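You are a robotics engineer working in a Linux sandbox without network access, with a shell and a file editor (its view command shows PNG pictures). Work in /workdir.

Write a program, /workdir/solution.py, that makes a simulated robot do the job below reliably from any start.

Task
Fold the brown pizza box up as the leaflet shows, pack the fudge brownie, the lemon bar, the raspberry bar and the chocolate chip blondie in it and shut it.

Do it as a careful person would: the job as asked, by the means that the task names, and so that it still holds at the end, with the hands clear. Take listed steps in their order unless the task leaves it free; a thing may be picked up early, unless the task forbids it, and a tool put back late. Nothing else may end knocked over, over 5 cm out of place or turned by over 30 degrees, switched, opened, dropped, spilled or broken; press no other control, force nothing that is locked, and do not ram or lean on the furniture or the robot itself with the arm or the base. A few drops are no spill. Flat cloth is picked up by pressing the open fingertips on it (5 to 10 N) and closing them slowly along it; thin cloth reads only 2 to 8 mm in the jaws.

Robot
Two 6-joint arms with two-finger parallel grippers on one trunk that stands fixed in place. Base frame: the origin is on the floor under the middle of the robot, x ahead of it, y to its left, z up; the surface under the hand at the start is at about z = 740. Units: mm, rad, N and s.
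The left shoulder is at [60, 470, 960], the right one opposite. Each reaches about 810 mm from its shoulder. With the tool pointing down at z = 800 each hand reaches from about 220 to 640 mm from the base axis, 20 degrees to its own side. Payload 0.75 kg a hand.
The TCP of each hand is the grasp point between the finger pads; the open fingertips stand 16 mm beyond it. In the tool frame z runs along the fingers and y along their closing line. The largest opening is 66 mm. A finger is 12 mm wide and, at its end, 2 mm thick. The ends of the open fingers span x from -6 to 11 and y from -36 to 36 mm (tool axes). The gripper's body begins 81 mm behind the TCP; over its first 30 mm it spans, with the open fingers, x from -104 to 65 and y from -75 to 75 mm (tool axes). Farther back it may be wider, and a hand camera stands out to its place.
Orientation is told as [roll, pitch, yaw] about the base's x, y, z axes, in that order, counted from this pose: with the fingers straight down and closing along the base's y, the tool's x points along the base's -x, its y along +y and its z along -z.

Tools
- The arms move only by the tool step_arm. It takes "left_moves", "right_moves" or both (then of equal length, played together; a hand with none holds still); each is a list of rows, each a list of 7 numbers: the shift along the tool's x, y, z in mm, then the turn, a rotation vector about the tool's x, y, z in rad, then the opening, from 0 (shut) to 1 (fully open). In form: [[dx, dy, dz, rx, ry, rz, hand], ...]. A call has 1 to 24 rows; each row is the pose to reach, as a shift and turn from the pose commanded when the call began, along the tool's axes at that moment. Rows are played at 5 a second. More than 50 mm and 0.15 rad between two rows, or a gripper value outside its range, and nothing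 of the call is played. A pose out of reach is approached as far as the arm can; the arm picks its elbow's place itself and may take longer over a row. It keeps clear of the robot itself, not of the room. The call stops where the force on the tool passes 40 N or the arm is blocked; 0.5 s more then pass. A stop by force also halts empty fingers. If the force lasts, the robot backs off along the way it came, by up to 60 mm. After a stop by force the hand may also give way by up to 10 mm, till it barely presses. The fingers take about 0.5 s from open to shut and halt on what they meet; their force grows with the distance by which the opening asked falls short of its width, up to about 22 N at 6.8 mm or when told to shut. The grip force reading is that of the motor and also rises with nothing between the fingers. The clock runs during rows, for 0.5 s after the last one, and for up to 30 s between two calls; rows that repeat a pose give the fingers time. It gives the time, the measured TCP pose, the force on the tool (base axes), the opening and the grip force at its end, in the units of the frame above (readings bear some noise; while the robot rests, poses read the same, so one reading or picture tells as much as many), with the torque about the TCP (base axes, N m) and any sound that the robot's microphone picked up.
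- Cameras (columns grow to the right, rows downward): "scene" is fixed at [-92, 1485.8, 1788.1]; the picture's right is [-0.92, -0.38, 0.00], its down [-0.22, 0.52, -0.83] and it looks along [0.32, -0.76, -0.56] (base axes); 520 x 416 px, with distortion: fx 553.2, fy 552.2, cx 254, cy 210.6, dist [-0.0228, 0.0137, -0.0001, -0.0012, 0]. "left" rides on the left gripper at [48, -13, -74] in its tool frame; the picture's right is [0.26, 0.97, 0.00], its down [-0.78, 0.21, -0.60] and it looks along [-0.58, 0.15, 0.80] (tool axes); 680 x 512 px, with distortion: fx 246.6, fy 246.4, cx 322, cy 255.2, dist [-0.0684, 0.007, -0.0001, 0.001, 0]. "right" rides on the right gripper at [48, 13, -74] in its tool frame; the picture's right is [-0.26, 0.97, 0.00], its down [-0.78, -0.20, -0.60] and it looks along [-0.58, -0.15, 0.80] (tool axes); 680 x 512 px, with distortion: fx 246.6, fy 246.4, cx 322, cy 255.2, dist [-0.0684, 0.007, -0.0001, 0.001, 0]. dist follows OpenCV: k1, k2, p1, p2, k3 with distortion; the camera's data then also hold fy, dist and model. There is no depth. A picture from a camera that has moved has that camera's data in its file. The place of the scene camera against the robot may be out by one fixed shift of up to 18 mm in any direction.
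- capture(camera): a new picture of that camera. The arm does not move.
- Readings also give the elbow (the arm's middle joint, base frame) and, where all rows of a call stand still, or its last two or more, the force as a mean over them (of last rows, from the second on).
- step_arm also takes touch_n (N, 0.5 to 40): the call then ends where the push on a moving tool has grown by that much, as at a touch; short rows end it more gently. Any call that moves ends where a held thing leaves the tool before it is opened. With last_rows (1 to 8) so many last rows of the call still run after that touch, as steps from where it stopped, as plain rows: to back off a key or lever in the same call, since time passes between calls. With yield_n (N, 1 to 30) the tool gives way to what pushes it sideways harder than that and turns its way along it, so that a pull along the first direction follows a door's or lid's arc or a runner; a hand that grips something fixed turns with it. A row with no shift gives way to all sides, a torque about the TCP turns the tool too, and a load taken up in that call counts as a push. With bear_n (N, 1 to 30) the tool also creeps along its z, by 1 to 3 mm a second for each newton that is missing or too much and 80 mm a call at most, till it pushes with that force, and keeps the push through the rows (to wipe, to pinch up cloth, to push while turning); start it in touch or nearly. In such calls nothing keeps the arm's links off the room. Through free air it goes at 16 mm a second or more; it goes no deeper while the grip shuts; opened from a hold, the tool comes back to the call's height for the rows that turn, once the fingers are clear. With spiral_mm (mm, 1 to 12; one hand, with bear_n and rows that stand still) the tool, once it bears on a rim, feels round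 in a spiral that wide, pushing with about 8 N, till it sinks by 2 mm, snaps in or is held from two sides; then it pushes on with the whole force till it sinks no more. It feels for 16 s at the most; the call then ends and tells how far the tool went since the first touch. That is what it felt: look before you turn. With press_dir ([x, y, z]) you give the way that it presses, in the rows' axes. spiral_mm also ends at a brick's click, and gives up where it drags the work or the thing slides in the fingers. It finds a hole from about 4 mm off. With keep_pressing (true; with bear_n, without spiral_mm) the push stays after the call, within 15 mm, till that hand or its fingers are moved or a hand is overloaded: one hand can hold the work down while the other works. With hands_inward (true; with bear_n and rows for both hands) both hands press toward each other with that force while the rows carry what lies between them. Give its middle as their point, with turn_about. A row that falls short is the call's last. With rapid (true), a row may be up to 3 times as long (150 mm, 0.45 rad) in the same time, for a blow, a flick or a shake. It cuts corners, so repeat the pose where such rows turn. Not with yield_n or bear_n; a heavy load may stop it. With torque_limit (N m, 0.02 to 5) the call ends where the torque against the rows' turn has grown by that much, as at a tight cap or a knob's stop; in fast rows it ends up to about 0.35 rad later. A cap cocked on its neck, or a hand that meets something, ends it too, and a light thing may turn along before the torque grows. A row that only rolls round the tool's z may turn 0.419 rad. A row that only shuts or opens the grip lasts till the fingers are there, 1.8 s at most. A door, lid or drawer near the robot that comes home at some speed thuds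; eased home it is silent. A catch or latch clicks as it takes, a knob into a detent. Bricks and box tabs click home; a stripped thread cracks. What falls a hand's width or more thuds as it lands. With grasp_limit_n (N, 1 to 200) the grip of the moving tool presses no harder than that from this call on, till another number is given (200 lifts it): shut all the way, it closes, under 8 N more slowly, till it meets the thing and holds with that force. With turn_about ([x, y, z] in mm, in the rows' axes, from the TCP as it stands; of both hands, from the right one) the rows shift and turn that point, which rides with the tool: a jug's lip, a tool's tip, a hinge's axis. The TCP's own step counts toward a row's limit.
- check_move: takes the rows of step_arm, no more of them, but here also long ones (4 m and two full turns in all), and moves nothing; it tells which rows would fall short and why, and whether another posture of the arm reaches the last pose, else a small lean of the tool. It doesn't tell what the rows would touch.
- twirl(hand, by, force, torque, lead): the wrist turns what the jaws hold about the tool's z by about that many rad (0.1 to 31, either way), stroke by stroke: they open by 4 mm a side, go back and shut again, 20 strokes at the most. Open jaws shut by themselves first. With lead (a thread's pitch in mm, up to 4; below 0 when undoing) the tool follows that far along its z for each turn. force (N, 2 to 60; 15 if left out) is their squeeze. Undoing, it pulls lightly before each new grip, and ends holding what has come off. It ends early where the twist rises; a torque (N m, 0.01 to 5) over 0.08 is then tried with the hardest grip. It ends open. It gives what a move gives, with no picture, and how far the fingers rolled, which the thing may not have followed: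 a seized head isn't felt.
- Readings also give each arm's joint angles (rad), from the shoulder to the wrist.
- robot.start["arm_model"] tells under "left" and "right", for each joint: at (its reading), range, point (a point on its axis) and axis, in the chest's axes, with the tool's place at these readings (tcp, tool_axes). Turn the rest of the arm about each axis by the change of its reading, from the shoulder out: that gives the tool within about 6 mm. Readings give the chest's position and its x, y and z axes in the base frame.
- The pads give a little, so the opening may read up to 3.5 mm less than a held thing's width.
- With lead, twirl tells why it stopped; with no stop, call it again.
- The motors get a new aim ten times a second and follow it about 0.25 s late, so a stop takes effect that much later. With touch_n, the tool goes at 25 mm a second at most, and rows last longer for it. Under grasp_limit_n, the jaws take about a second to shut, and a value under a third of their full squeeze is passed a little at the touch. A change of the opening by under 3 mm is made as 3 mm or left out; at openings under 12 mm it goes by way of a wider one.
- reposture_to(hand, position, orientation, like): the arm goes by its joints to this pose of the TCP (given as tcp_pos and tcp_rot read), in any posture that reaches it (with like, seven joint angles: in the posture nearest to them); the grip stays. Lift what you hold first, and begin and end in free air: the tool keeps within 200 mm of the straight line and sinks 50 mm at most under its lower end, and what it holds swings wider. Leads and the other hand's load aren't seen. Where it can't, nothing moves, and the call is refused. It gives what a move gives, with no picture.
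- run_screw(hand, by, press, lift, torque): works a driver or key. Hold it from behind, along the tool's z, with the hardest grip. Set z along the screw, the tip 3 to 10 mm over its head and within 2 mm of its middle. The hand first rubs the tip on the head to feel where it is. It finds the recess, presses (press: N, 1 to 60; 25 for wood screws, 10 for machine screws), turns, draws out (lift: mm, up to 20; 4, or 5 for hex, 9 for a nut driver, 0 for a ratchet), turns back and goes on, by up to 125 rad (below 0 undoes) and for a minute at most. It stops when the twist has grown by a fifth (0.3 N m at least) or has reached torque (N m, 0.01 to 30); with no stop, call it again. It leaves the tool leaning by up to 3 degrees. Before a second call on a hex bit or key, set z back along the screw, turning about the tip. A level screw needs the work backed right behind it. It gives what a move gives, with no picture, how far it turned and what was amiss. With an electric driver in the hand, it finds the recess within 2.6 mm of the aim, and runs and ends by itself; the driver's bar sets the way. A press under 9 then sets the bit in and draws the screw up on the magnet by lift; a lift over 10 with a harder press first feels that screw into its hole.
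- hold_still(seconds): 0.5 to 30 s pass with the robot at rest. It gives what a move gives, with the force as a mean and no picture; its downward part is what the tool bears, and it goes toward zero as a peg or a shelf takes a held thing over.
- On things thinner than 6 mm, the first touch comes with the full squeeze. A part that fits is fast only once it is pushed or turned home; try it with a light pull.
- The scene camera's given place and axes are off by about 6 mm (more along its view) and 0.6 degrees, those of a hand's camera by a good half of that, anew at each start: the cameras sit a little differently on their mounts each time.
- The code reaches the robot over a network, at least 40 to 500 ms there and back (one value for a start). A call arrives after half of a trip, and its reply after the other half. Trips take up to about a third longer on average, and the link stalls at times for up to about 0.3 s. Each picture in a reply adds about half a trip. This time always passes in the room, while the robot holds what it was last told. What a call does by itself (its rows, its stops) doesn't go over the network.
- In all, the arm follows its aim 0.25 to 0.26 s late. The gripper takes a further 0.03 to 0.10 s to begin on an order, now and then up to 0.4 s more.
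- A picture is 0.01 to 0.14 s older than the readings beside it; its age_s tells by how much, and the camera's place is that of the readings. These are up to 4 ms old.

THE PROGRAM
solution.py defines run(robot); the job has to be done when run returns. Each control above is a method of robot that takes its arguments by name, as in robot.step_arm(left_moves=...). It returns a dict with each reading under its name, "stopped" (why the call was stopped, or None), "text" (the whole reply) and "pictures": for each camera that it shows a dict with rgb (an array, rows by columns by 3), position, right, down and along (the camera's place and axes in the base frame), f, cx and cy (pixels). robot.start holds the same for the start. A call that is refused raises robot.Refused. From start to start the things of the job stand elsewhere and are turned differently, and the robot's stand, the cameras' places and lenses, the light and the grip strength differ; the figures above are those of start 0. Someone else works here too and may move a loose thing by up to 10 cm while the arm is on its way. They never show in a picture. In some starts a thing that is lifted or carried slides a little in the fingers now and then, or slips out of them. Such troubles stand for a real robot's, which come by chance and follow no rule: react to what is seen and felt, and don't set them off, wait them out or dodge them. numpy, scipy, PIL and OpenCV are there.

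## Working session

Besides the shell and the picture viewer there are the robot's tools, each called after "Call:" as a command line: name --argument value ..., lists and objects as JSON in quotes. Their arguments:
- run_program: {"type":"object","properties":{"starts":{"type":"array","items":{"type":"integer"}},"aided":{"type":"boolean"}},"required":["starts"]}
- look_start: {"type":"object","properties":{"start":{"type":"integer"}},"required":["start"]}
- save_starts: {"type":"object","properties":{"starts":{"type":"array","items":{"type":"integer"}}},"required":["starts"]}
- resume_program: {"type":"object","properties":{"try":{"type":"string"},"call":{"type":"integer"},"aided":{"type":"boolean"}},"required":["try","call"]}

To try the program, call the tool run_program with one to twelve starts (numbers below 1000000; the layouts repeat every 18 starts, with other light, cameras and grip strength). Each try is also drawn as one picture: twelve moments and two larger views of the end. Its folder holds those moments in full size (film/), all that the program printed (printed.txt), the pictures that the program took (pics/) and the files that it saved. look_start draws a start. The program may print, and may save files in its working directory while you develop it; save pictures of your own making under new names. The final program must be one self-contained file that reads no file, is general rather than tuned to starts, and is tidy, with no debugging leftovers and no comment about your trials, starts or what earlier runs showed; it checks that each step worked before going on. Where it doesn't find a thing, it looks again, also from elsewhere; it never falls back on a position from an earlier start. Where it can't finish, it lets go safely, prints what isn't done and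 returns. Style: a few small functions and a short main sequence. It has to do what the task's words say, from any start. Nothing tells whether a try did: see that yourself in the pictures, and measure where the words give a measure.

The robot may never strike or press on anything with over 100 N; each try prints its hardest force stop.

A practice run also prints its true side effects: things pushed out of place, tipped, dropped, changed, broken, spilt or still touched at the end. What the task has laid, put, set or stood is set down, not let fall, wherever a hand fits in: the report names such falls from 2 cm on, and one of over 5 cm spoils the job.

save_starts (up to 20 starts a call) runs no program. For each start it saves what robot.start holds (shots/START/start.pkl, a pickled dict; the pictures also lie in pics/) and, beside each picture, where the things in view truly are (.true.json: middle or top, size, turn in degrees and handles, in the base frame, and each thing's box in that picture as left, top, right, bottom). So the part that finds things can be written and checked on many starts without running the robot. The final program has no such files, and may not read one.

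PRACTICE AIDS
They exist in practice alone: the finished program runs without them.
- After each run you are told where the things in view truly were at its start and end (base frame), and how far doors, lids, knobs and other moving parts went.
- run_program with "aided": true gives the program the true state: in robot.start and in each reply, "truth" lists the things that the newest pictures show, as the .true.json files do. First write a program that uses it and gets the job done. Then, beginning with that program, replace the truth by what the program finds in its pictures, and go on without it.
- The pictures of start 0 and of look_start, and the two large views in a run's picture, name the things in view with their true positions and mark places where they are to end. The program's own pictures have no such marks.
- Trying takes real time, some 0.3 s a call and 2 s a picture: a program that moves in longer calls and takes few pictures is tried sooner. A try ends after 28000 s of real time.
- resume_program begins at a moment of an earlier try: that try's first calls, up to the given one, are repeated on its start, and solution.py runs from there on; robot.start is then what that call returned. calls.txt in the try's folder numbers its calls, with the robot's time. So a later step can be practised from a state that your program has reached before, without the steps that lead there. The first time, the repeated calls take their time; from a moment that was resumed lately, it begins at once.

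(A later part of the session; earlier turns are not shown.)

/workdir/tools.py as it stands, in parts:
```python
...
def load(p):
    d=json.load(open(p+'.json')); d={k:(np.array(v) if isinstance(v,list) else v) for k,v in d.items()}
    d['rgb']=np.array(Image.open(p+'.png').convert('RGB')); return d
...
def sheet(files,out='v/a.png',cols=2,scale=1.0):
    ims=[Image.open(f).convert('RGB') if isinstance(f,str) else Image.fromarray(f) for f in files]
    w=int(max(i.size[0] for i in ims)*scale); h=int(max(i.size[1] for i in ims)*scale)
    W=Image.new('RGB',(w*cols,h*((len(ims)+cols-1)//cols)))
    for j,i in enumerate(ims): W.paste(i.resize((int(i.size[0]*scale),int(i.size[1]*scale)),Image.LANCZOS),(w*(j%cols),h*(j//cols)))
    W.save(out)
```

```bash
cd /workdir && ls && wc -l src/*.py && cat mk.py
```

```text
last.py
mk.py
off.py
pics
runs
shots
solution.py
src
start0
t1.py
t2.py
t3.py
tools.py
v
   74 src/arm0.py
   22 src/base.py
   24 src/dev.py
   20 src/e1.py
   18 src/e2.py
    8 src/e3.py
   28 src/kin.py
   63 src/ops.py
   26 src/x0.py
  283 total
import sys,base64,pickle,glob
exp=sys.argv[1]; res='RESUME=None\n'
if len(sys.argv)>2:
    d=glob.glob(f'runs/{int(sys.argv[2]):03d}_*')[0] if sys.argv[2].isdigit() else sys.argv[2]
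    b=open(glob.glob(f'{d}/**/state_{sys.argv[3]}.pkl',recursive=True)[0],'rb').read()
    res=f'RESUME={base64.b64encode(b)!r}\n'; print('try',d,'call',pickle.loads(b)['calls'])
open('solution.py','w').write(''.join(open(f'src/{f}.py').read() for f in ['base','kin','arm0','dev','ops',exp])+res)
```

```bash
cd /workdir && cat src/base.py src/kin.py src/arm0.py src/dev.py src/ops.py src/e2.py
```

```text
import numpy as np, pickle, cv2
from scipy.spatial.transform import Rotation as Rot
from numpy.linalg import inv, norm
np.set_printoptions(precision=1,suppress=True,linewidth=220)
R0=np.diag([-1.,1,-1])
TIP=16.0
def rot_of(rpy): return Rot.from_euler('xyz',rpy).as_matrix()@R0
def pose(p=(0,0,0),R=None):
    T=np.eye(4); T[:3,3]=p
    if R is not None: T[:3,:3]=R
    return T
def turn(axis,deg): return Rot.from_rotvec(np.radians(deg)*np.array(axis,float)/norm(axis)).as_matrix()
def about(point,axis,deg):
    R=turn(axis,deg); return pose(np.array(point)-R@point,R)
def axes(z,y):
    z=np.array(z,float); z/=norm(z); y=np.array(y,float); y-=z*(y@z); y/=norm(y); return np.c_[np.cross(y,z),y,z]
def at(p,R,local=(0,0,TIP)): return pose(np.array(p,float)-R@local,R)
def rotvec(R): return Rot.from_matrix(R).as_rotvec()
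def between(A,B,t):
    return pose(A[:3,3]+(B[:3,3]-A[:3,3])*t,A[:3,:3]@Rot.from_rotvec(rotvec(A[:3,:3].T@B[:3,:3])*t).as_matrix())
def xf(T,P): return np.asarray(P,float)@T[:3,:3].T+T[:3,3]
X,Y,Z=np.eye(3)
JOINTS = [0, 1, 3, 4, 5, 6]
class Kin:
    def __init__(s, m, chest):
        s.axis = np.array(m['axis'])[JOINTS]; s.axis /= np.linalg.norm(s.axis, axis=1)[:, None]
        s.point = np.array(m['point'])[JOINTS] + chest
        s.at = np.array(m['at'])[JOINTS]; s.range = np.array(m['range'])[JOINTS]
        u, _, vt = np.linalg.svd(np.array(m['tool_axes']).T)
        s.home = pose(np.array(m['tcp']) + chest, u @ vt)
    def fk(s, q, jac=False):
        Rs = Rot.from_rotvec(s.axis * (q - s.at)[:, None]).as_matrix()
        R = np.eye(3); t = np.zeros(3); A = []; P = []
        for a, p, Ri in zip(s.axis, s.point, Rs):
            A.append(R @ a); P.append(R @ p + t)
            t = t + R @ (p - Ri @ p); R = R @ Ri
        T = pose(t, R) @ s.home
        if not jac: return T
        A = np.array(A); P = np.array(P)
        return T, np.vstack([np.cross(A, T[:3, 3] - P).T, A.T])
    def ik(s, T, q):
        q = np.array(q, float); W = np.array([1, 1, 1, 200, 200, 200.])
        for _ in range(40):
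            C, J = s.fk(q, True)
            e = W * np.r_[T[:3, 3] - C[:3, 3], Rot.from_matrix(T[:3, :3] @ C[:3, :3].T).as_rotvec()]
            if np.linalg.norm(e) < 0.02: break
            J = J * W[:, None]
            dq = np.linalg.solve(J.T @ J + 4 * np.eye(6), J.T @ e)
            q = np.clip(q + dq * min(1, 0.4 / np.abs(dq).max()), *s.range.T)
        return q, np.linalg.norm(e)
LOG=[]
class Arm:
    def __init__(s,robot,h,state=None):
        s.r=robot; s.h=h; st=robot.start
        s.kin=Kin(MODEL[h],np.array([0,0,960.]))
        s.note(st); s.q=s.qr.copy(); s.lean=np.zeros(6); s.load=None; s.bias=np.zeros(6); s.g=st[h+'_finger_gap']/66
        s.cmd=pose(s.read[:3,3]+[0,0,3.5],R0)
        if state: s.q,s.lean,s.g,s.cmd=state
    def note(s,r):
        s.read=pose(r[s.h+'_tcp_pos'],rot_of(r[s.h+'_tcp_rot'])); s.qr=s.kin.ik(s.read,np.array(r[s.h+'_joint angles'])[JOINTS])[0]
        s.F=np.array(r[s.h+'_contact_force']); s.M=np.array(r[s.h+'_moment']); s.gap=r[s.h+'_finger_gap']
    @property
    def T(s): return s.kin.fk(s.q)
    def aim(s,q,lean):
        T,J=s.kin.fk(q,True); dq=0
        if s.load is not None:
            F=np.array(s.load[0],float); dq=J.T@np.r_[F,np.cross(T[:3,:3]@s.load[1],F)]/1000/np.array([200,250,150,40,40,40.])
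        u=np.hypot(*(T[:2,3]-s.kin.point[1][:2]))/500-1
        band=np.array([1.8,20.5+15*u,7.2,3,3.5,2.2])/1000
        return s.kin.fk(q+dq+s.bias+lean*band+np.array([0,-0.0155-0.02*u,0,0,0,0]))
    def line(s,T,g=None,v=20,w=0.1,A=None):
        A=s.T if A is None else A
        n=int(max(1,np.ceil(norm(T[:3,3]-A[:3,3])/v),np.ceil(norm(rotvec(A[:3,:3].T@T[:3,:3]))/w)))
        return [(between(A,T,i/n),s.g if g is None else g) for i in range(1,n+1)]
    def aims(s,path):
        out=[]; last=s.cmd
        for T,g in path:
            q,e=s.kin.ik(T,s.q)
            if e>0.5: raise RuntimeError(f'{s.h} unreachable {T[:3,3]} {e} {q}')
            s.lean=np.clip(s.lean+(q-s.q)/0.002,-1,1); s.q=q; C=s.aim(q,s.lean)
            n=int(max(1,np.ceil(norm(C[:3,3]-last[:3,3])/48),np.ceil(norm(rotvec(last[:3,:3].T@C[:3,:3]))/0.145)))
            out+=[(between(last,C,i/n),g) for i in range(1,n+1)]; last=C; s.g=g
        return out
    def rows(s,aims):
        D=[inv(s.cmd)@C for C,_ in aims]; s.cmd=aims[-1][0]
        return [[*map(float,d[:3,3]),*map(float,rotvec(d[:3,:3])),float(g)] for d,(_,g) in zip(D,aims)]
    def follow(s,path,**k): return play({s:path},**k)
    def go(s,T,g=None,v=20,w=0.1,hold=0,**k):
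        p=s.line(T,g,v,w); return s.follow(p+p[-1:]*hold,**k)
    def learn(s): s.bias=s.bias+s.q-s.qr; s.q=s.qr.copy()
    def air(s,T,g=None,**k):
        s.load=None; s.go(T,g,**{'v':40,'w':0.14,**k}); s.learn()
    def touch(s,T,depth=5):
        s.go(pose([0,0,-depth])@T,v=4); dz=s.read[2,3]-T[2,3]; s.q=s.qr.copy(); return dz
    def err(s): return s.read[:3,3]-s.T[:3,3]
def play(paths,**k):
    A={a:a.aims(p) for a,p in paths.items()}; n=max(map(len,A.values()))
    A={a:v+v[-1:]*(n-len(v)) for a,v in A.items()}
    for i in range(0,n,24):
        r=ROBOT.step_arm(**{a.h+'_moves':a.rows(v[i:i+24]) for a,v in A.items()},**k)
        for a in ARMS: a.note(r)
        extra=[l for l in r['text'].split('\n') if not l.startswith(('left_','right_','time_s','chest','left joints','right joints','stops so far','hardest press'))]
        if extra: print('   !',extra)
        for a in A:
            if a.h+' hand out of reach' in r['text']: a.cmd=a.aim(a.qr,a.lean); a.q=a.qr.copy()
        if r['stopped']:
            for a in A: a.q=a.qr.copy(); a.lean=np.zeros(6); a.cmd=a.read.copy()
            break
    global LAST; LAST=r
    return r
TRUTH={}
def see(c,quiet=False):
    r=ROBOT.capture(camera=c); truth(r,quiet); return r['pictures'][c]
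def truth(r=None,quiet=False):
    r=r or LAST
    for t in r.get('truth',[]): TRUTH[t['name'].replace('brown pizza box','').strip() or 'box']=t
    names=[t['name'].replace('brown pizza box','').strip() for t in r.get('truth',[]) if 'now' in t and abs(t['now'])>0.5]
    b=TRUTH.get('box')
    if b and not quiet: print('  box',b['centre'],b['yaw'],'tilt',b['tilt'],{n:TRUTH[n]['now'] for n in names})
def boxpose():
    b=TRUTH['box']; return pose([*b['centre'][:2],740],turn(Z,b['yaw']))
def setup(robot):
    global ROBOT,ARMS,MODEL,LAST
    ROBOT=robot; LAST=robot.start; MODEL=robot.start['arm_model']; ARMS=[Arm(robot,'left'),Arm(robot,'right')]; truth(); return ARMS
import base64
CALLS=0; S={}
class Counted:
    def __init__(s,r): s._r=r; s.start=r.start; s.Refused=r.Refused
    def __getattr__(s,n):
        f=getattr(s._r,n)
        def g(**k):
            global CALLS
            r=f(**k); CALLS+=1; return r
        return g
def mark(name):
    st=dict(calls=CALLS,S=S,TRUTH=TRUTH,MODEL=MODEL,LAST={k:v for k,v in LAST.items() if k!='pictures'},arms=[{k:v for k,v in a.__dict__.items() if k not in('r','kin')} for a in ARMS])
    pickle.dump(st,open(f'state_{name}.pkl','wb')); print('== mark',name,CALLS)
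def run(robot):
    global ROBOT,ARMS,MODEL,LAST,CALLS,L,R
    robot=Counted(robot)
    if RESUME:
        st=pickle.loads(base64.b64decode(RESUME)); CALLS=st['calls']; S.update(st['S']); TRUTH.update(st['TRUTH']); MODEL=st['MODEL']; LAST=st['LAST']; ROBOT=robot
        ARMS=[]
        for d in st['arms']:
            a=Arm.__new__(Arm); a.__dict__.update(d); a.r=robot; a.kin=Kin(MODEL[a.h],np.array([0,0,960.])); ARMS.append(a)
    else: setup(robot)
    L,R=ARMS
    main()
def st(tag='',a=None):
    a=a or L; truth(quiet=True); b=TRUTH['box']
    print(f'{tag:9s} e',a.err(),'F',a.F.round(),'M',(a.M*100).round().astype(int),'gap',a.gap,'box',np.array(b['centre']),b['yaw'],b['tilt'],' '.join(f"{''.join(w[0] for w in n.split())}={t['now']:.0f}" for n,t in TRUTH.items() if 'now' in t and abs(t['now'])>0.5))
def toward(A,p):
    d=A.kin.point[1]-p; d[2]=0; return d/norm(d)
def frame(A,B,hinge,out):
    """x out of the box, z up, origin on the table under the hinge; f = side of the outer finger"""
    out=np.array(out,float); H=B@pose(hinge,np.c_[out,np.cross(Z,out),Z])
    f=1 if (H[:3,:3]@axes(-Z,X)[:,0])@toward(A,H[:3,3])>0 else -1
    def O(x,z,a,gap=66,finger=1): return H@at([x,0,z],turn(-Y,a)@axes(-Z,f*X),(0,f*finger*gap/2,TIP))
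    return O,f
def jaws(W,th,b,a=None):
    th=np.radians(th); e=np.array([W*np.cos(th)+1.35*np.sin(th)+b,W*np.sin(th)-1.35*np.cos(th)-1.35])
    a=np.arctan2(e[1],e[0]) if a is None else np.radians(a)
    return np.degrees(a),e@[np.cos(a),np.sin(a)]
def lift(A,B,hinge,out,W,press=20,top=55,b1=7,pre=3,drag=8,n=12,lag=4,dbg=0):
    O,f=frame(A,B,hinge,out); ax=B[:3,:3]@np.cross(out,Z)
    A.air(O(W+8,60,-6),g=1,grasp_limit_n=200); see(A.h,True); A.air(O(W+8,15,-6)); A.air(O(W+8,6,-6),v=5)
    dz=A.touch(O(W+8,0,-6)); print('dz',dz)
    O,f=frame(A,pose([0,0,dz])@B,hinge,out)
    A.go(O(W-5,-0.5,-6),v=3); st('edge',A)
    A.load=(-press*Z,(0,-10*f,TIP))
    for a0 in (-3.3,-2.3,-1.3,-0.3,0.7):
        A.go(O(W-5,0,a0),hold=1); st('pressed',A)
        if A.M@ax<-0.2: break
    b0=66-W; path=[]
    for i in range(n+1):
        t=i/n; b=b0+(b1-b0)*t; a,d=jaws(W,top*t,b); x=-5-pre-drag*t-b
        path.append((O(x,2.7,a+a0+2.3,d,-1),(d-lag*(1-t))/66))
    A.follow(path[:1]*2); st('shut',A); A.load=(-press*Z,(0,-30*f,TIP))
    for i in range(1,n+1,dbg or n): A.follow(path[i:i+(dbg or n)]); st('lift',A)
    A.load=(-8*Z,(0,-30*f,TIP))
    A.follow([(O(x,2.7,a+(5-a)*t,d+(66-d)*t,-1),(d+(66-d)*t)/66) for t in np.linspace(0.1,1,10)]); st('back',A)
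    A.load=None; A.go(pose([0,0,10])@A.T); A.air(pose([0,0,50])@A.T); st('free',A)
def fold(A,B,hinge,out,W,th0,top=112,press=18,b=15,dbg=0):
    O,f=frame(A,B,hinge,out)
    A.air(O(-b,60,4,66,-1),g=1); see(A.h,True); A.air(O(-b,12,4,66,-1)); dz=A.touch(O(-b,2.7,4,66,-1)); print('dz',dz)
    O,f=frame(A,pose([0,0,dz])@B,hinge,out)
    A.load=(-press*Z,(0,-30*f,TIP)); A.go(A.T,hold=1)
    path=[]
    for th in np.arange(top,th0,-5)[::-1]:
        a,d=jaws(W,th,b,max(4,th-90+3)); path.append((O(-b,2.7,a,d,-1),min(1,d/66)))
    for i in range(0,len(path),dbg or 99): A.follow(path[i:i+(dbg or 99)]); st('fold',A)
    A.load=(-8*Z,(0,-10*f,TIP))
    A.follow([(O(-b,2.7,a+(0-a)*t,d+(45-d)*t,-1),(d+(45-d)*t)/66) for t in np.linspace(0.2,1,5)]); st('back',A)
    A.load=None; A.go(pose([0,0,10])@A.T); A.air(pose([0,0,70])@A.T); st('free',A)
def raise2(A,B,hinge,out,W,th0,top=70,press=15,pre=3,drag=5,n=12,lag=3.5,dbg=0,a0=1):
    O,f=frame(A,B,hinge,out); c,s_=np.cos(np.radians(th0)),np.sin(np.radians(th0)); e=W*c+1.35*s_; h=W*s_
    z=min(9,0.5*h)
    A.air(O(e+8,70,a0),g=1); see(A.h,True); A.air(O(e+8,z+10,a0)); A.air(O(e+8,z,a0),v=5); A.go(O(e-4,z,a0),v=4); st('edge',A)
    b=66-e; dz=A.touch(O(-4-b,2.7,a0,66,-1)); print('dz',dz)
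    O,f=frame(A,pose([0,0,dz])@B,hinge,out)
    A.load=(-press*Z,(0,-30*f,TIP)); A.go(A.T,hold=1); st('pressed',A)
    depth=h-2.7-66*np.sin(np.radians(a0)); path=[]
    for i in range(n+1):
        t=i/n; a,d=jaws(W,th0+(top-th0)*t,b); a-=np.degrees(np.arcsin(depth/d)); d=np.sqrt(d*d-depth*depth); x=-4-pre-drag*t-b
        path.append((O(x,2.7,a,d,-1),min(1,(d-lag+press*np.sin(np.radians(a))/6.4)/66)))

    A.follow(path[:1]*2); st('shut',A)
    for i in range(1,n+1,dbg or n): A.follow(path[i:i+(dbg or n)]); st('lift',A)
    A.load=(-8*Z,(0,-30*f,TIP))
    A.follow([(O(x,2.7,a+(5-a)*t,d+(66-d)*t,-1),(d+(66-d)*t)/66) for t in np.linspace(0.1,1,10)]); st('back',A)
    A.load=None; A.go(pose([0,0,10])@A.T); A.air(pose([0,0,50])@A.T); st('free',A)
def main():
    A=L
    W=lambda th,r,mis=0: O(r*np.cos(np.radians(th)),1.35+r*np.sin(np.radians(th)),th-90+mis,0)
    th=TRUTH['left side']['now']
    for top,dwell in ((140,1),(140,2)):
        O,f=frame(L,boxpose(),[-91.4,40,0],-X)
        A.air(W(th,80),g=0.6); A.air(W(th,22),v=10); A.go(W(th,22),g=0,hold=2)
        A.follow([(W(u,22),0) for u in np.linspace(th,top,12)[1:]]); st('top')
        for i in range(dwell): ROBOT.hold_still(seconds=30)
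        A.follow([(W(u,22),0) for u in np.linspace(top,th+10,8)]);
        A.go(A.T,g=0.6,hold=1); A.go(A.T@pose([0,0,-60])); st('free'); th=TRUTH['left side']['now']
    mark('g2')
    O,f=frame(L,boxpose(),[-91.4,40,0],-X); H=O(0,0,0,0)
    B=boxpose(); P=lambda th,r: B@at([-91.4-r*np.cos(np.radians(th)),40,1.35+r*np.sin(np.radians(th))],axes(-Z,-Y),(2.5,0,TIP))
    A.air(P(th,80),g=0); A.air(P(th,60)); A.go(P(th,48),v=4); st('press')
    for t0,t1 in ((th,100),(100,130),(130,155),(155,170)):
        A.follow([(P(u,47),0) for u in np.linspace(t0,t1,6)[1:]]); st(f'{t1}')
    A.follow([(P(u,56),0) for u in np.linspace(165,100,10)]); A.go(pose([0,0,50])@A.T); st('free'); mark('g3')
```

View /workdir/start0/pics/000_scene.png

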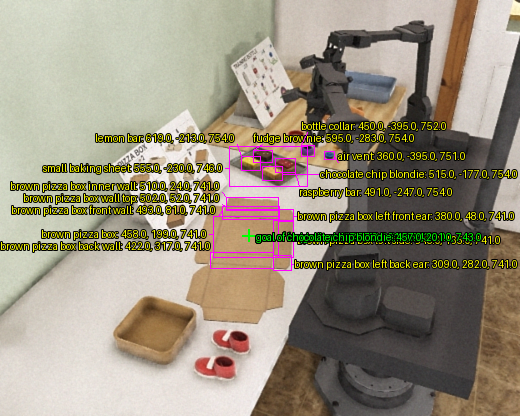

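View /workdir/start0/pics/000_left.png

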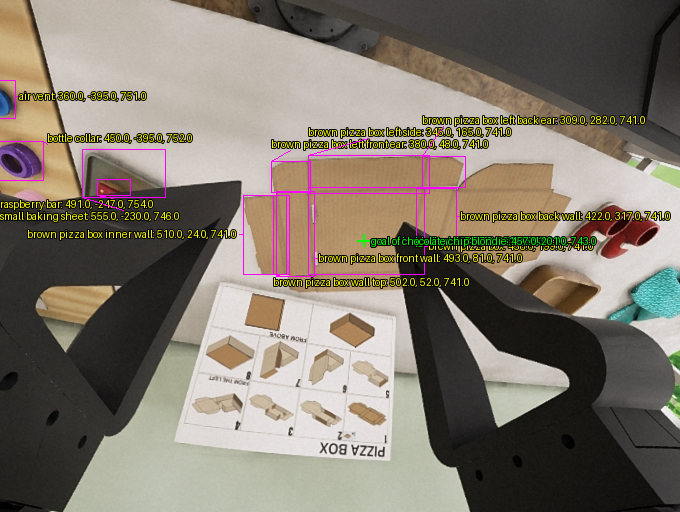

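```bash
cd /workdir && cat tools.py last.py t2.py off.py; cat start0/pics/000_scene.true.json 2>/dev/null | head -c 100; ls shots/0 shots/0/pics; python -c "
import json
for t in json.load(open('shots/0/pics/000_scene.true.json')): print(t)
" | cut -c1-420
```

```text
import numpy as np, json, cv2
from PIL import Image
from scipy.spatial.transform import Rotation as Rot
def load(p):
    d=json.load(open(p+'.json')); d={k:(np.array(v) if isinstance(v,list) else v) for k,v in d.items()}
    d['rgb']=np.array(Image.open(p+'.png').convert('RGB')); return d
def camT(pic):
    T=np.eye(4); R=np.c_[pic['right'],pic['down'],pic['along']]; u,_,vt=np.linalg.svd(R); T[:3,:3]=u@vt; T[:3,3]=pic['position']; return T
def proj(pic,T,P):
    Q=(np.asarray(P,float)-T[:3,3])@T[:3,:3]
    x=Q[...,0]/Q[...,2]; y=Q[...,1]/Q[...,2]; k1,k2,p1,p2,k3=pic['dist']; r2=x*x+y*y
    s=1+k1*r2+k2*r2*r2
    return np.stack([pic['f']*(x*s+2*p1*x*y+p2*(r2+2*x*x))+pic['cx'],pic['fy']*(y*s+p1*(r2+2*y*y)+2*p2*x*y)+pic['cy']],-1)
def boxT(x,y,yaw,z=740):
    T=np.eye(4); T[:3,:3]=Rot.from_euler('z',yaw,degrees=True).as_matrix(); T[:3,3]=[x,y,z]; return T
def rect(pic,T,xr=(-170,170),yr=(-240,410),z=3,s=2):
    X,Y=np.meshgrid(np.arange(xr[0]*s,xr[1]*s)/s,np.arange(yr[0]*s,yr[1]*s)/s,indexing='ij')
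    uv=proj(pic,T,np.stack([X,Y,np.full_like(X,z)],-1)).astype(np.float32)
    return cv2.remap(pic['rgb'],uv[...,0],uv[...,1],cv2.INTER_CUBIC)
def sheet(files,out='v/a.png',cols=2,scale=1.0):
    ims=[Image.open(f).convert('RGB') if isinstance(f,str) else Image.fromarray(f) for f in files]
    w=int(max(i.size[0] for i in ims)*scale); h=int(max(i.size[1] for i in ims)*scale)
    W=Image.new('RGB',(w*cols,h*((len(ims)+cols-1)//cols)))
    for j,i in enumerate(ims): W.paste(i.resize((int(i.size[0]*scale),int(i.size[1]*scale)),Image.LANCZOS),(w*(j%cols),h*(j//cols)))
    W.save(out)
import sys,glob,os
from tools import *
d=sorted(glob.glob('runs/*'),key=os.path.getmtime)[-1]
a=sys.argv[1:]
if a and a[0].startswith('runs/'): d=a.pop(0)
print(d)
if not a or a[0]!='q': print(open(d+'/printed.txt').read()[-9000:])
else: a.pop(0)
f=[x for x in sorted(glob.glob(d+'/pics/*.png')) if not os.path.basename(x).startswith('000')]
if a: f=eval('f['+a[0]+']')
print([os.path.basename(x)[:-4] for x in f])
if f: sheet(f,'v/a.png',2 if len(f)<=4 else 3 if len(f)<=9 else 4,1.0 if len(f)<=2 else 0.9 if len(f)<=4 else 0.66 if len(f)<=9 else 0.5)
from tools import *
import glob,pickle
from scipy.optimize import least_squares
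from scipy.ndimage import map_coordinates, gaussian_filter
np.set_printoptions(precision=1,suppress=True,linewidth=200)
segs=[((144.7,-90),(144.7,90)),((142.5,98),(142.5,130)),((142.5,-130),(142.5,-98)),((130,154),(98,154)),((98,-154),(130,-154)),((86.3,-205),(86.3,-160)),((0,-209),(30,-209)),((131,212),(131,306)),((65,377.5),(0,377.5))]
crease=[((91.4,-85),(91.4,85)),((0,-96.5),(25,-96.5)),((0,96.7),(85,96.7)),((0,149.8),(80,149.8))]
def samples(segs):
    P=[];N=[];I=[]
    for i,(a,b) in enumerate(segs):
        a=np.array(a,float);b=np.array(b,float);d=b-a;L=np.linalg.norm(d);n=np.array([d[1],-d[0]])/L
        for sg in(1,-1):
            for t in np.linspace(0,1,int(L/4)+2):
                p=a+t*d;P.append([p[0]*sg,p[1],2.6]);N.append([n[0]*sg,n[1],0]);I.append(i)
    return np.array(P),np.array(N),np.array(I)
P,N,I=samples(segs)
def fit(pic,T):
    rgb=pic['rgb'].astype(np.float32); br=gaussian_filter(np.log((rgb[...,0]+8)/(rgb[...,2]+8)),0.7); V=rgb.max(-1)
    bl=gaussian_filter(np.log(rgb[...,2]+8),0.7)
    for rad in (20,12,6,3,2):
        s=np.linspace(-rad,rad,41); uv=proj(pic,T,P[:,None]+s[None,:,None]*N[:,None])
        ok=((uv>3)&(uv<[676,508])).all((1,2))&(((P-T[:3,3])@T[:3,2])>30)
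        b=map_coordinates(bl,[uv[...,1],uv[...,0]],order=1); v=map_coordinates(V,[uv[...,1],uv[...,0]],order=1); c=map_coordinates(br,[uv[...,1],uv[...,0]],order=1)
        g=np.gradient(b,axis=1); k=g.argmax(1); ok&=(c[:,0]>0.3)&(c[:,-1]<0.25)&(v[:,-1]>100)
        w=np.clip(g-0.5*g.max(1,keepdims=True),0,None); off=(w*s).sum(1)/(w.sum(1)+1e-9)
        tgt=proj(pic,T,P+off[:,None]*N)[ok]; tn=proj(pic,T,P+np.cross(N,[0,0,1]))-proj(pic,T,P); tn/=np.linalg.norm(tn,axis=1)[:,None]; nn=np.c_[tn[:,1],-tn[:,0]][ok]
        def app(x):
            D=np.eye(4); D[:3,:3]=Rot.from_rotvec(x[3:]/300).as_matrix(); D[:3,3]=x[:3]; return T@D
        x=least_squares(lambda x:np.r_[((proj(pic,app(x),P[ok])-tgt)*nn).sum(1),x*0.02],np.zeros(6),loss='soft_l1',f_scale=0.7).x
        T=app(x)
    return T,off,ok
B=boxT(458,199,17); out=[]
fs=sorted(glob.glob('runs/002_start0/pics/*left.png'))+sorted(glob.glob('runs/003_start0/pics/*left.png'))[1:]
R=[]
for f in fs:
    p=load(f[:-4]); T0=np.linalg.inv(B)@camT(p); T,off,ok=fit(p,T0)
    d=B@T; print(f[-12:],ok.sum(),d[:3,3]-p['position'],np.degrees(Rot.from_matrix(d[:3,:3]@camT(p)[:3,:3].T).as_rotvec()),[round(float(np.median(off[ok&(I==i)])),1) if (ok&(I==i)).sum()>3 else None for i in range(len(segs))])
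    R.append((p,T))
pickle.dump(R,open('v/fits.pkl','wb'))
acc=[]
for i,(p,T) in enumerate(R):
    if i in (0,9,10,11): continue
    for flip in (0,1):
        im=rect(p,T,xr=(-160,160),yr=(-225,390),z=2.6,s=3).astype(np.float32)
        X,Y=np.meshgrid(np.arange(-480,480)/3,np.arange(-675,1170)/3,indexing='ij'); d=np.sqrt((X-T[0,3])**2+(Y-T[1,3])**2+T[2,3]**2)
        from scipy.ndimage import binary_erosion,binary_closing
        good=binary_erosion(gaussian_filter(im.max(-1),5)>85,iterations=8)
        w=good/(d/200)**8
        if flip: im=np.roll(im[::-1],1,0); w=np.roll(w[::-1],1,0)
        acc.append((im*w[...,None],w))
im=sum(a for a,_ in acc)/(sum(w for _,w in acc)[...,None]+1e-9)
im=np.ascontiguousarray(im[470:].astype(np.uint8))
im=np.vstack([im[:,:1000],im[:,845:]]); im=cv2.resize(im,None,fx=1.5,fy=1.5,interpolation=cv2.INTER_CUBIC)
Image.fromarray(im).save('v/a.png')
for s in range(18):
    d={}
    for t in json.load(open(f'shots/{s}/pics/000_scene.true.json'))['things']: d[t['name']]=t
    b=d['brown pizza box']; B=boxT(*b['centre'][:2],b['yaw']); p=load(f'shots/{s}/pics/000_left'); T,off,ok=fit(p,np.linalg.inv(B)@camT(p)); d=B@T
    print(s,ok.sum(),d[:3,3]-p['position'],np.degrees(Rot.from_matrix(d[:3,:3]@camT(p)[:3,:3].T).as_rotvec()))
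exec(open('/workdir/src/base.py').read()); exec(open('/workdir/src/kin.py').read())
ST=pickle.load(open('/workdir/shots/0/start.pkl','rb'))
KIN={h:Kin(ST['arm_model'][h],np.array([0,0,960.])) for h in('left','right')}
shots/0:
pics
start.pkl

shots/0/pics:
000_left.json
000_left.png
000_left.true.json
000_right.json
000_right.png
000_right.true.json
000_scene.json
000_scene.png
000_scene.true.json
time_s
things
```

```bash
cd /workdir && python -c "
import json
for t in json.load(open('shots/0/pics/000_scene.true.json'))['things']: print({k:v for k,v in t.items() if k not in ('box','picture_box')})
" | cut -c1-400; ls runs; ls runs/002_start0/pics | head -40; ls v
```

```text
{'name': 'brown pizza box', 'centre': [458.0, 199.0, 741.0], 'size': [183.0, 193.0, 3.0], 'yaw': 17.0, 'tilt': 0, 'foot_top_z': [740.0, 743.0]}
{'name': 'fudge brownie', 'centre': [595.0, -283.0, 754.0], 'size': [42.0, 64.0, 20.0], 'yaw': 74.0, 'tilt': 0, 'foot_top_z': [744.0, 764.0]}
{'name': 'brown pizza box inside', 'top': [457.0, 201.0, 743.0], 'size': [156.0, 156.0], 'yaw': 17.0}
{'name': 'lemon bar', 'centre': [619.0, -213.0, 754.0], 'size': [42.0, 64.0, 20.0], 'yaw': 72.0, 'tilt': 0, 'foot_top_z': [744.0, 764.0]}
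{'name': 'raspberry bar', 'centre': [491.0, -247.0, 754.0], 'size': [42.0, 64.0, 20.0], 'yaw': 70.0, 'tilt': 0, 'foot_top_z': [744.0, 764.0]}
{'name': 'chocolate chip blondie', 'centre': [515.0, -177.0, 754.0], 'size': [42.0, 64.0, 20.0], 'yaw': 68.0, 'tilt': 0, 'foot_top_z': [744.0, 764.0]}
{'name': 'brown pizza box left front ear', 'centre': [380.0, 48.0, 741.0], 'handles': [[397.0, 29.0, 741.0]], 'moves': 'turns', 'axis': [-0.96, -0.29, 0.0], 'pivot': [371.0, 76.0, 741.0], 'now': -0.0, 'shut_open': [90.0, 0.0]}
{'name': 'brown pizza box left side', 'centre': [345.0, 165.0, 741.0], 'moves': 'turns', 'axis': [-0.29, 0.96, 0.0], 'pivot': [370.0, 173.0, 741.0], 'now': 0.0, 'shut_open': [90.0, 0.0]}
{'name': 'brown pizza box front wall', 'centre': [493.0, 81.0, 741.0], 'moves': 'turns', 'axis': [-0.96, -0.29, 0.0], 'pivot': [486.0, 107.0, 741.0], 'now': -0.0, 'shut_open': [90.0, 0.0]}
{'name': 'brown pizza box left back ear', 'centre': [309.0, 282.0, 741.0], 'handles': [[313.0, 307.0, 741.0]], 'moves': 'turns', 'axis': [0.96, 0.29, 0.0], 'pivot': [317.0, 254.0, 741.0], 'now': 0.0, 'shut_open': [90.0, 0.0]}
{'name': 'brown pizza box wall top', 'centre': [502.0, 52.0, 741.0], 'moves': 'turns', 'axis': [-0.96, -0.29, 0.0], 'pivot': [501.0, 56.0, 741.0], 'now': -0.0, 'shut_open': [90.0, 0.0]}
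{'name': 'brown pizza box inner wall', 'centre': [510.0, 24.0, 741.0], 'handles': [[516.0, 7.0, 741.0]], 'moves': 'turns', 'axis': [-0.96, -0.29, 0.0], 'pivot': [503.0, 49.0, 741.0], 'now': -0.0, 'shut_open': [90.0, 0.0]}
{'name': 'air vent', 'centre': [360.0, -395.0, 751.0], 'size': [41.0, 41.0, 22.0], 'yaw': -90.0, 'tilt': 0, 'foot_top_z': [740.0, 762.0]}
{'name': 'bottle collar', 'centre': [450.0, -395.0, 752.0], 'size': [54.0, 54.0, 24.0], 'yaw': -90.0, 'tilt': 0, 'foot_top_z': [740.0, 764.0]}
{'name': 'small baking sheet', 'centre': [555.0, -230.0, 746.0], 'size': [170.0, 250.0, 12.0], 'yaw': 71.0, 'tilt': 0, 'foot_top_z': [740.0, 752.0]}
{'name': 'brown pizza box back wall', 'centre': [422.0, 317.0, 741.0], 'moves': 'turns', 'axis': [0.96, 0.29, 0.0], 'pivot': [430.0, 292.0, 741.0], 'now': -0.0, 'shut_open': [90.0, 0.0]}
002_start0
003_start0
004_start0
004_start11
004_start4
005_start0
006_start0
007_start0
008_start0
009_start0
010_start0
011_start0
012_start0
013_start0
014_start0
015_start0
016_start0
017_start0
018_start0
019_start0
020_start0
021_start0
022_start0
023_start0
000_left.json
000_left.png
000_right.json
000_right.png
000_scene.json
000_scene.png
002_left.json
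002_left.png
005_left.json
005_left.png
007_left.json
007_left.png
010_left.json
010_left.png
013_scene.json
013_scene.png
a.png
b.png
fits.pkl
sc0.png
sc1.png
```

```bash
cd /workdir && python -c "
from tools import *
import glob
fs=sorted(glob.glob('runs/002_start0/pics/*left.png'))+sorted(glob.glob('runs/003_start0/pics/*left.png'))[1:]
sheet(fs,'v/a.png',4,0.5); print(fs)
"
```

```text
['runs/002_start0/pics/000_left.png', 'runs/002_start0/pics/002_left.png', 'runs/002_start0/pics/005_left.png', 'runs/002_start0/pics/007_left.png', 'runs/002_start0/pics/010_left.png', 'runs/003_start0/pics/003_left.png', 'runs/003_start0/pics/006_left.png', 'runs/003_start0/pics/008_left.png', 'runs/003_start0/pics/011_left.png', 'runs/003_start0/pics/013_left.png', 'runs/003_start0/pics/016_left.png', 'runs/003_start0/pics/018_left.png', 'runs/003_start0/pics/021_left.png', 'runs/003_start0/pics/023_left.png', 'runs/003_start0/pics/026_left.png', 'runs/003_start0/pics/030_left.png', 'runs/003_start0/pics/032_left.png']
```

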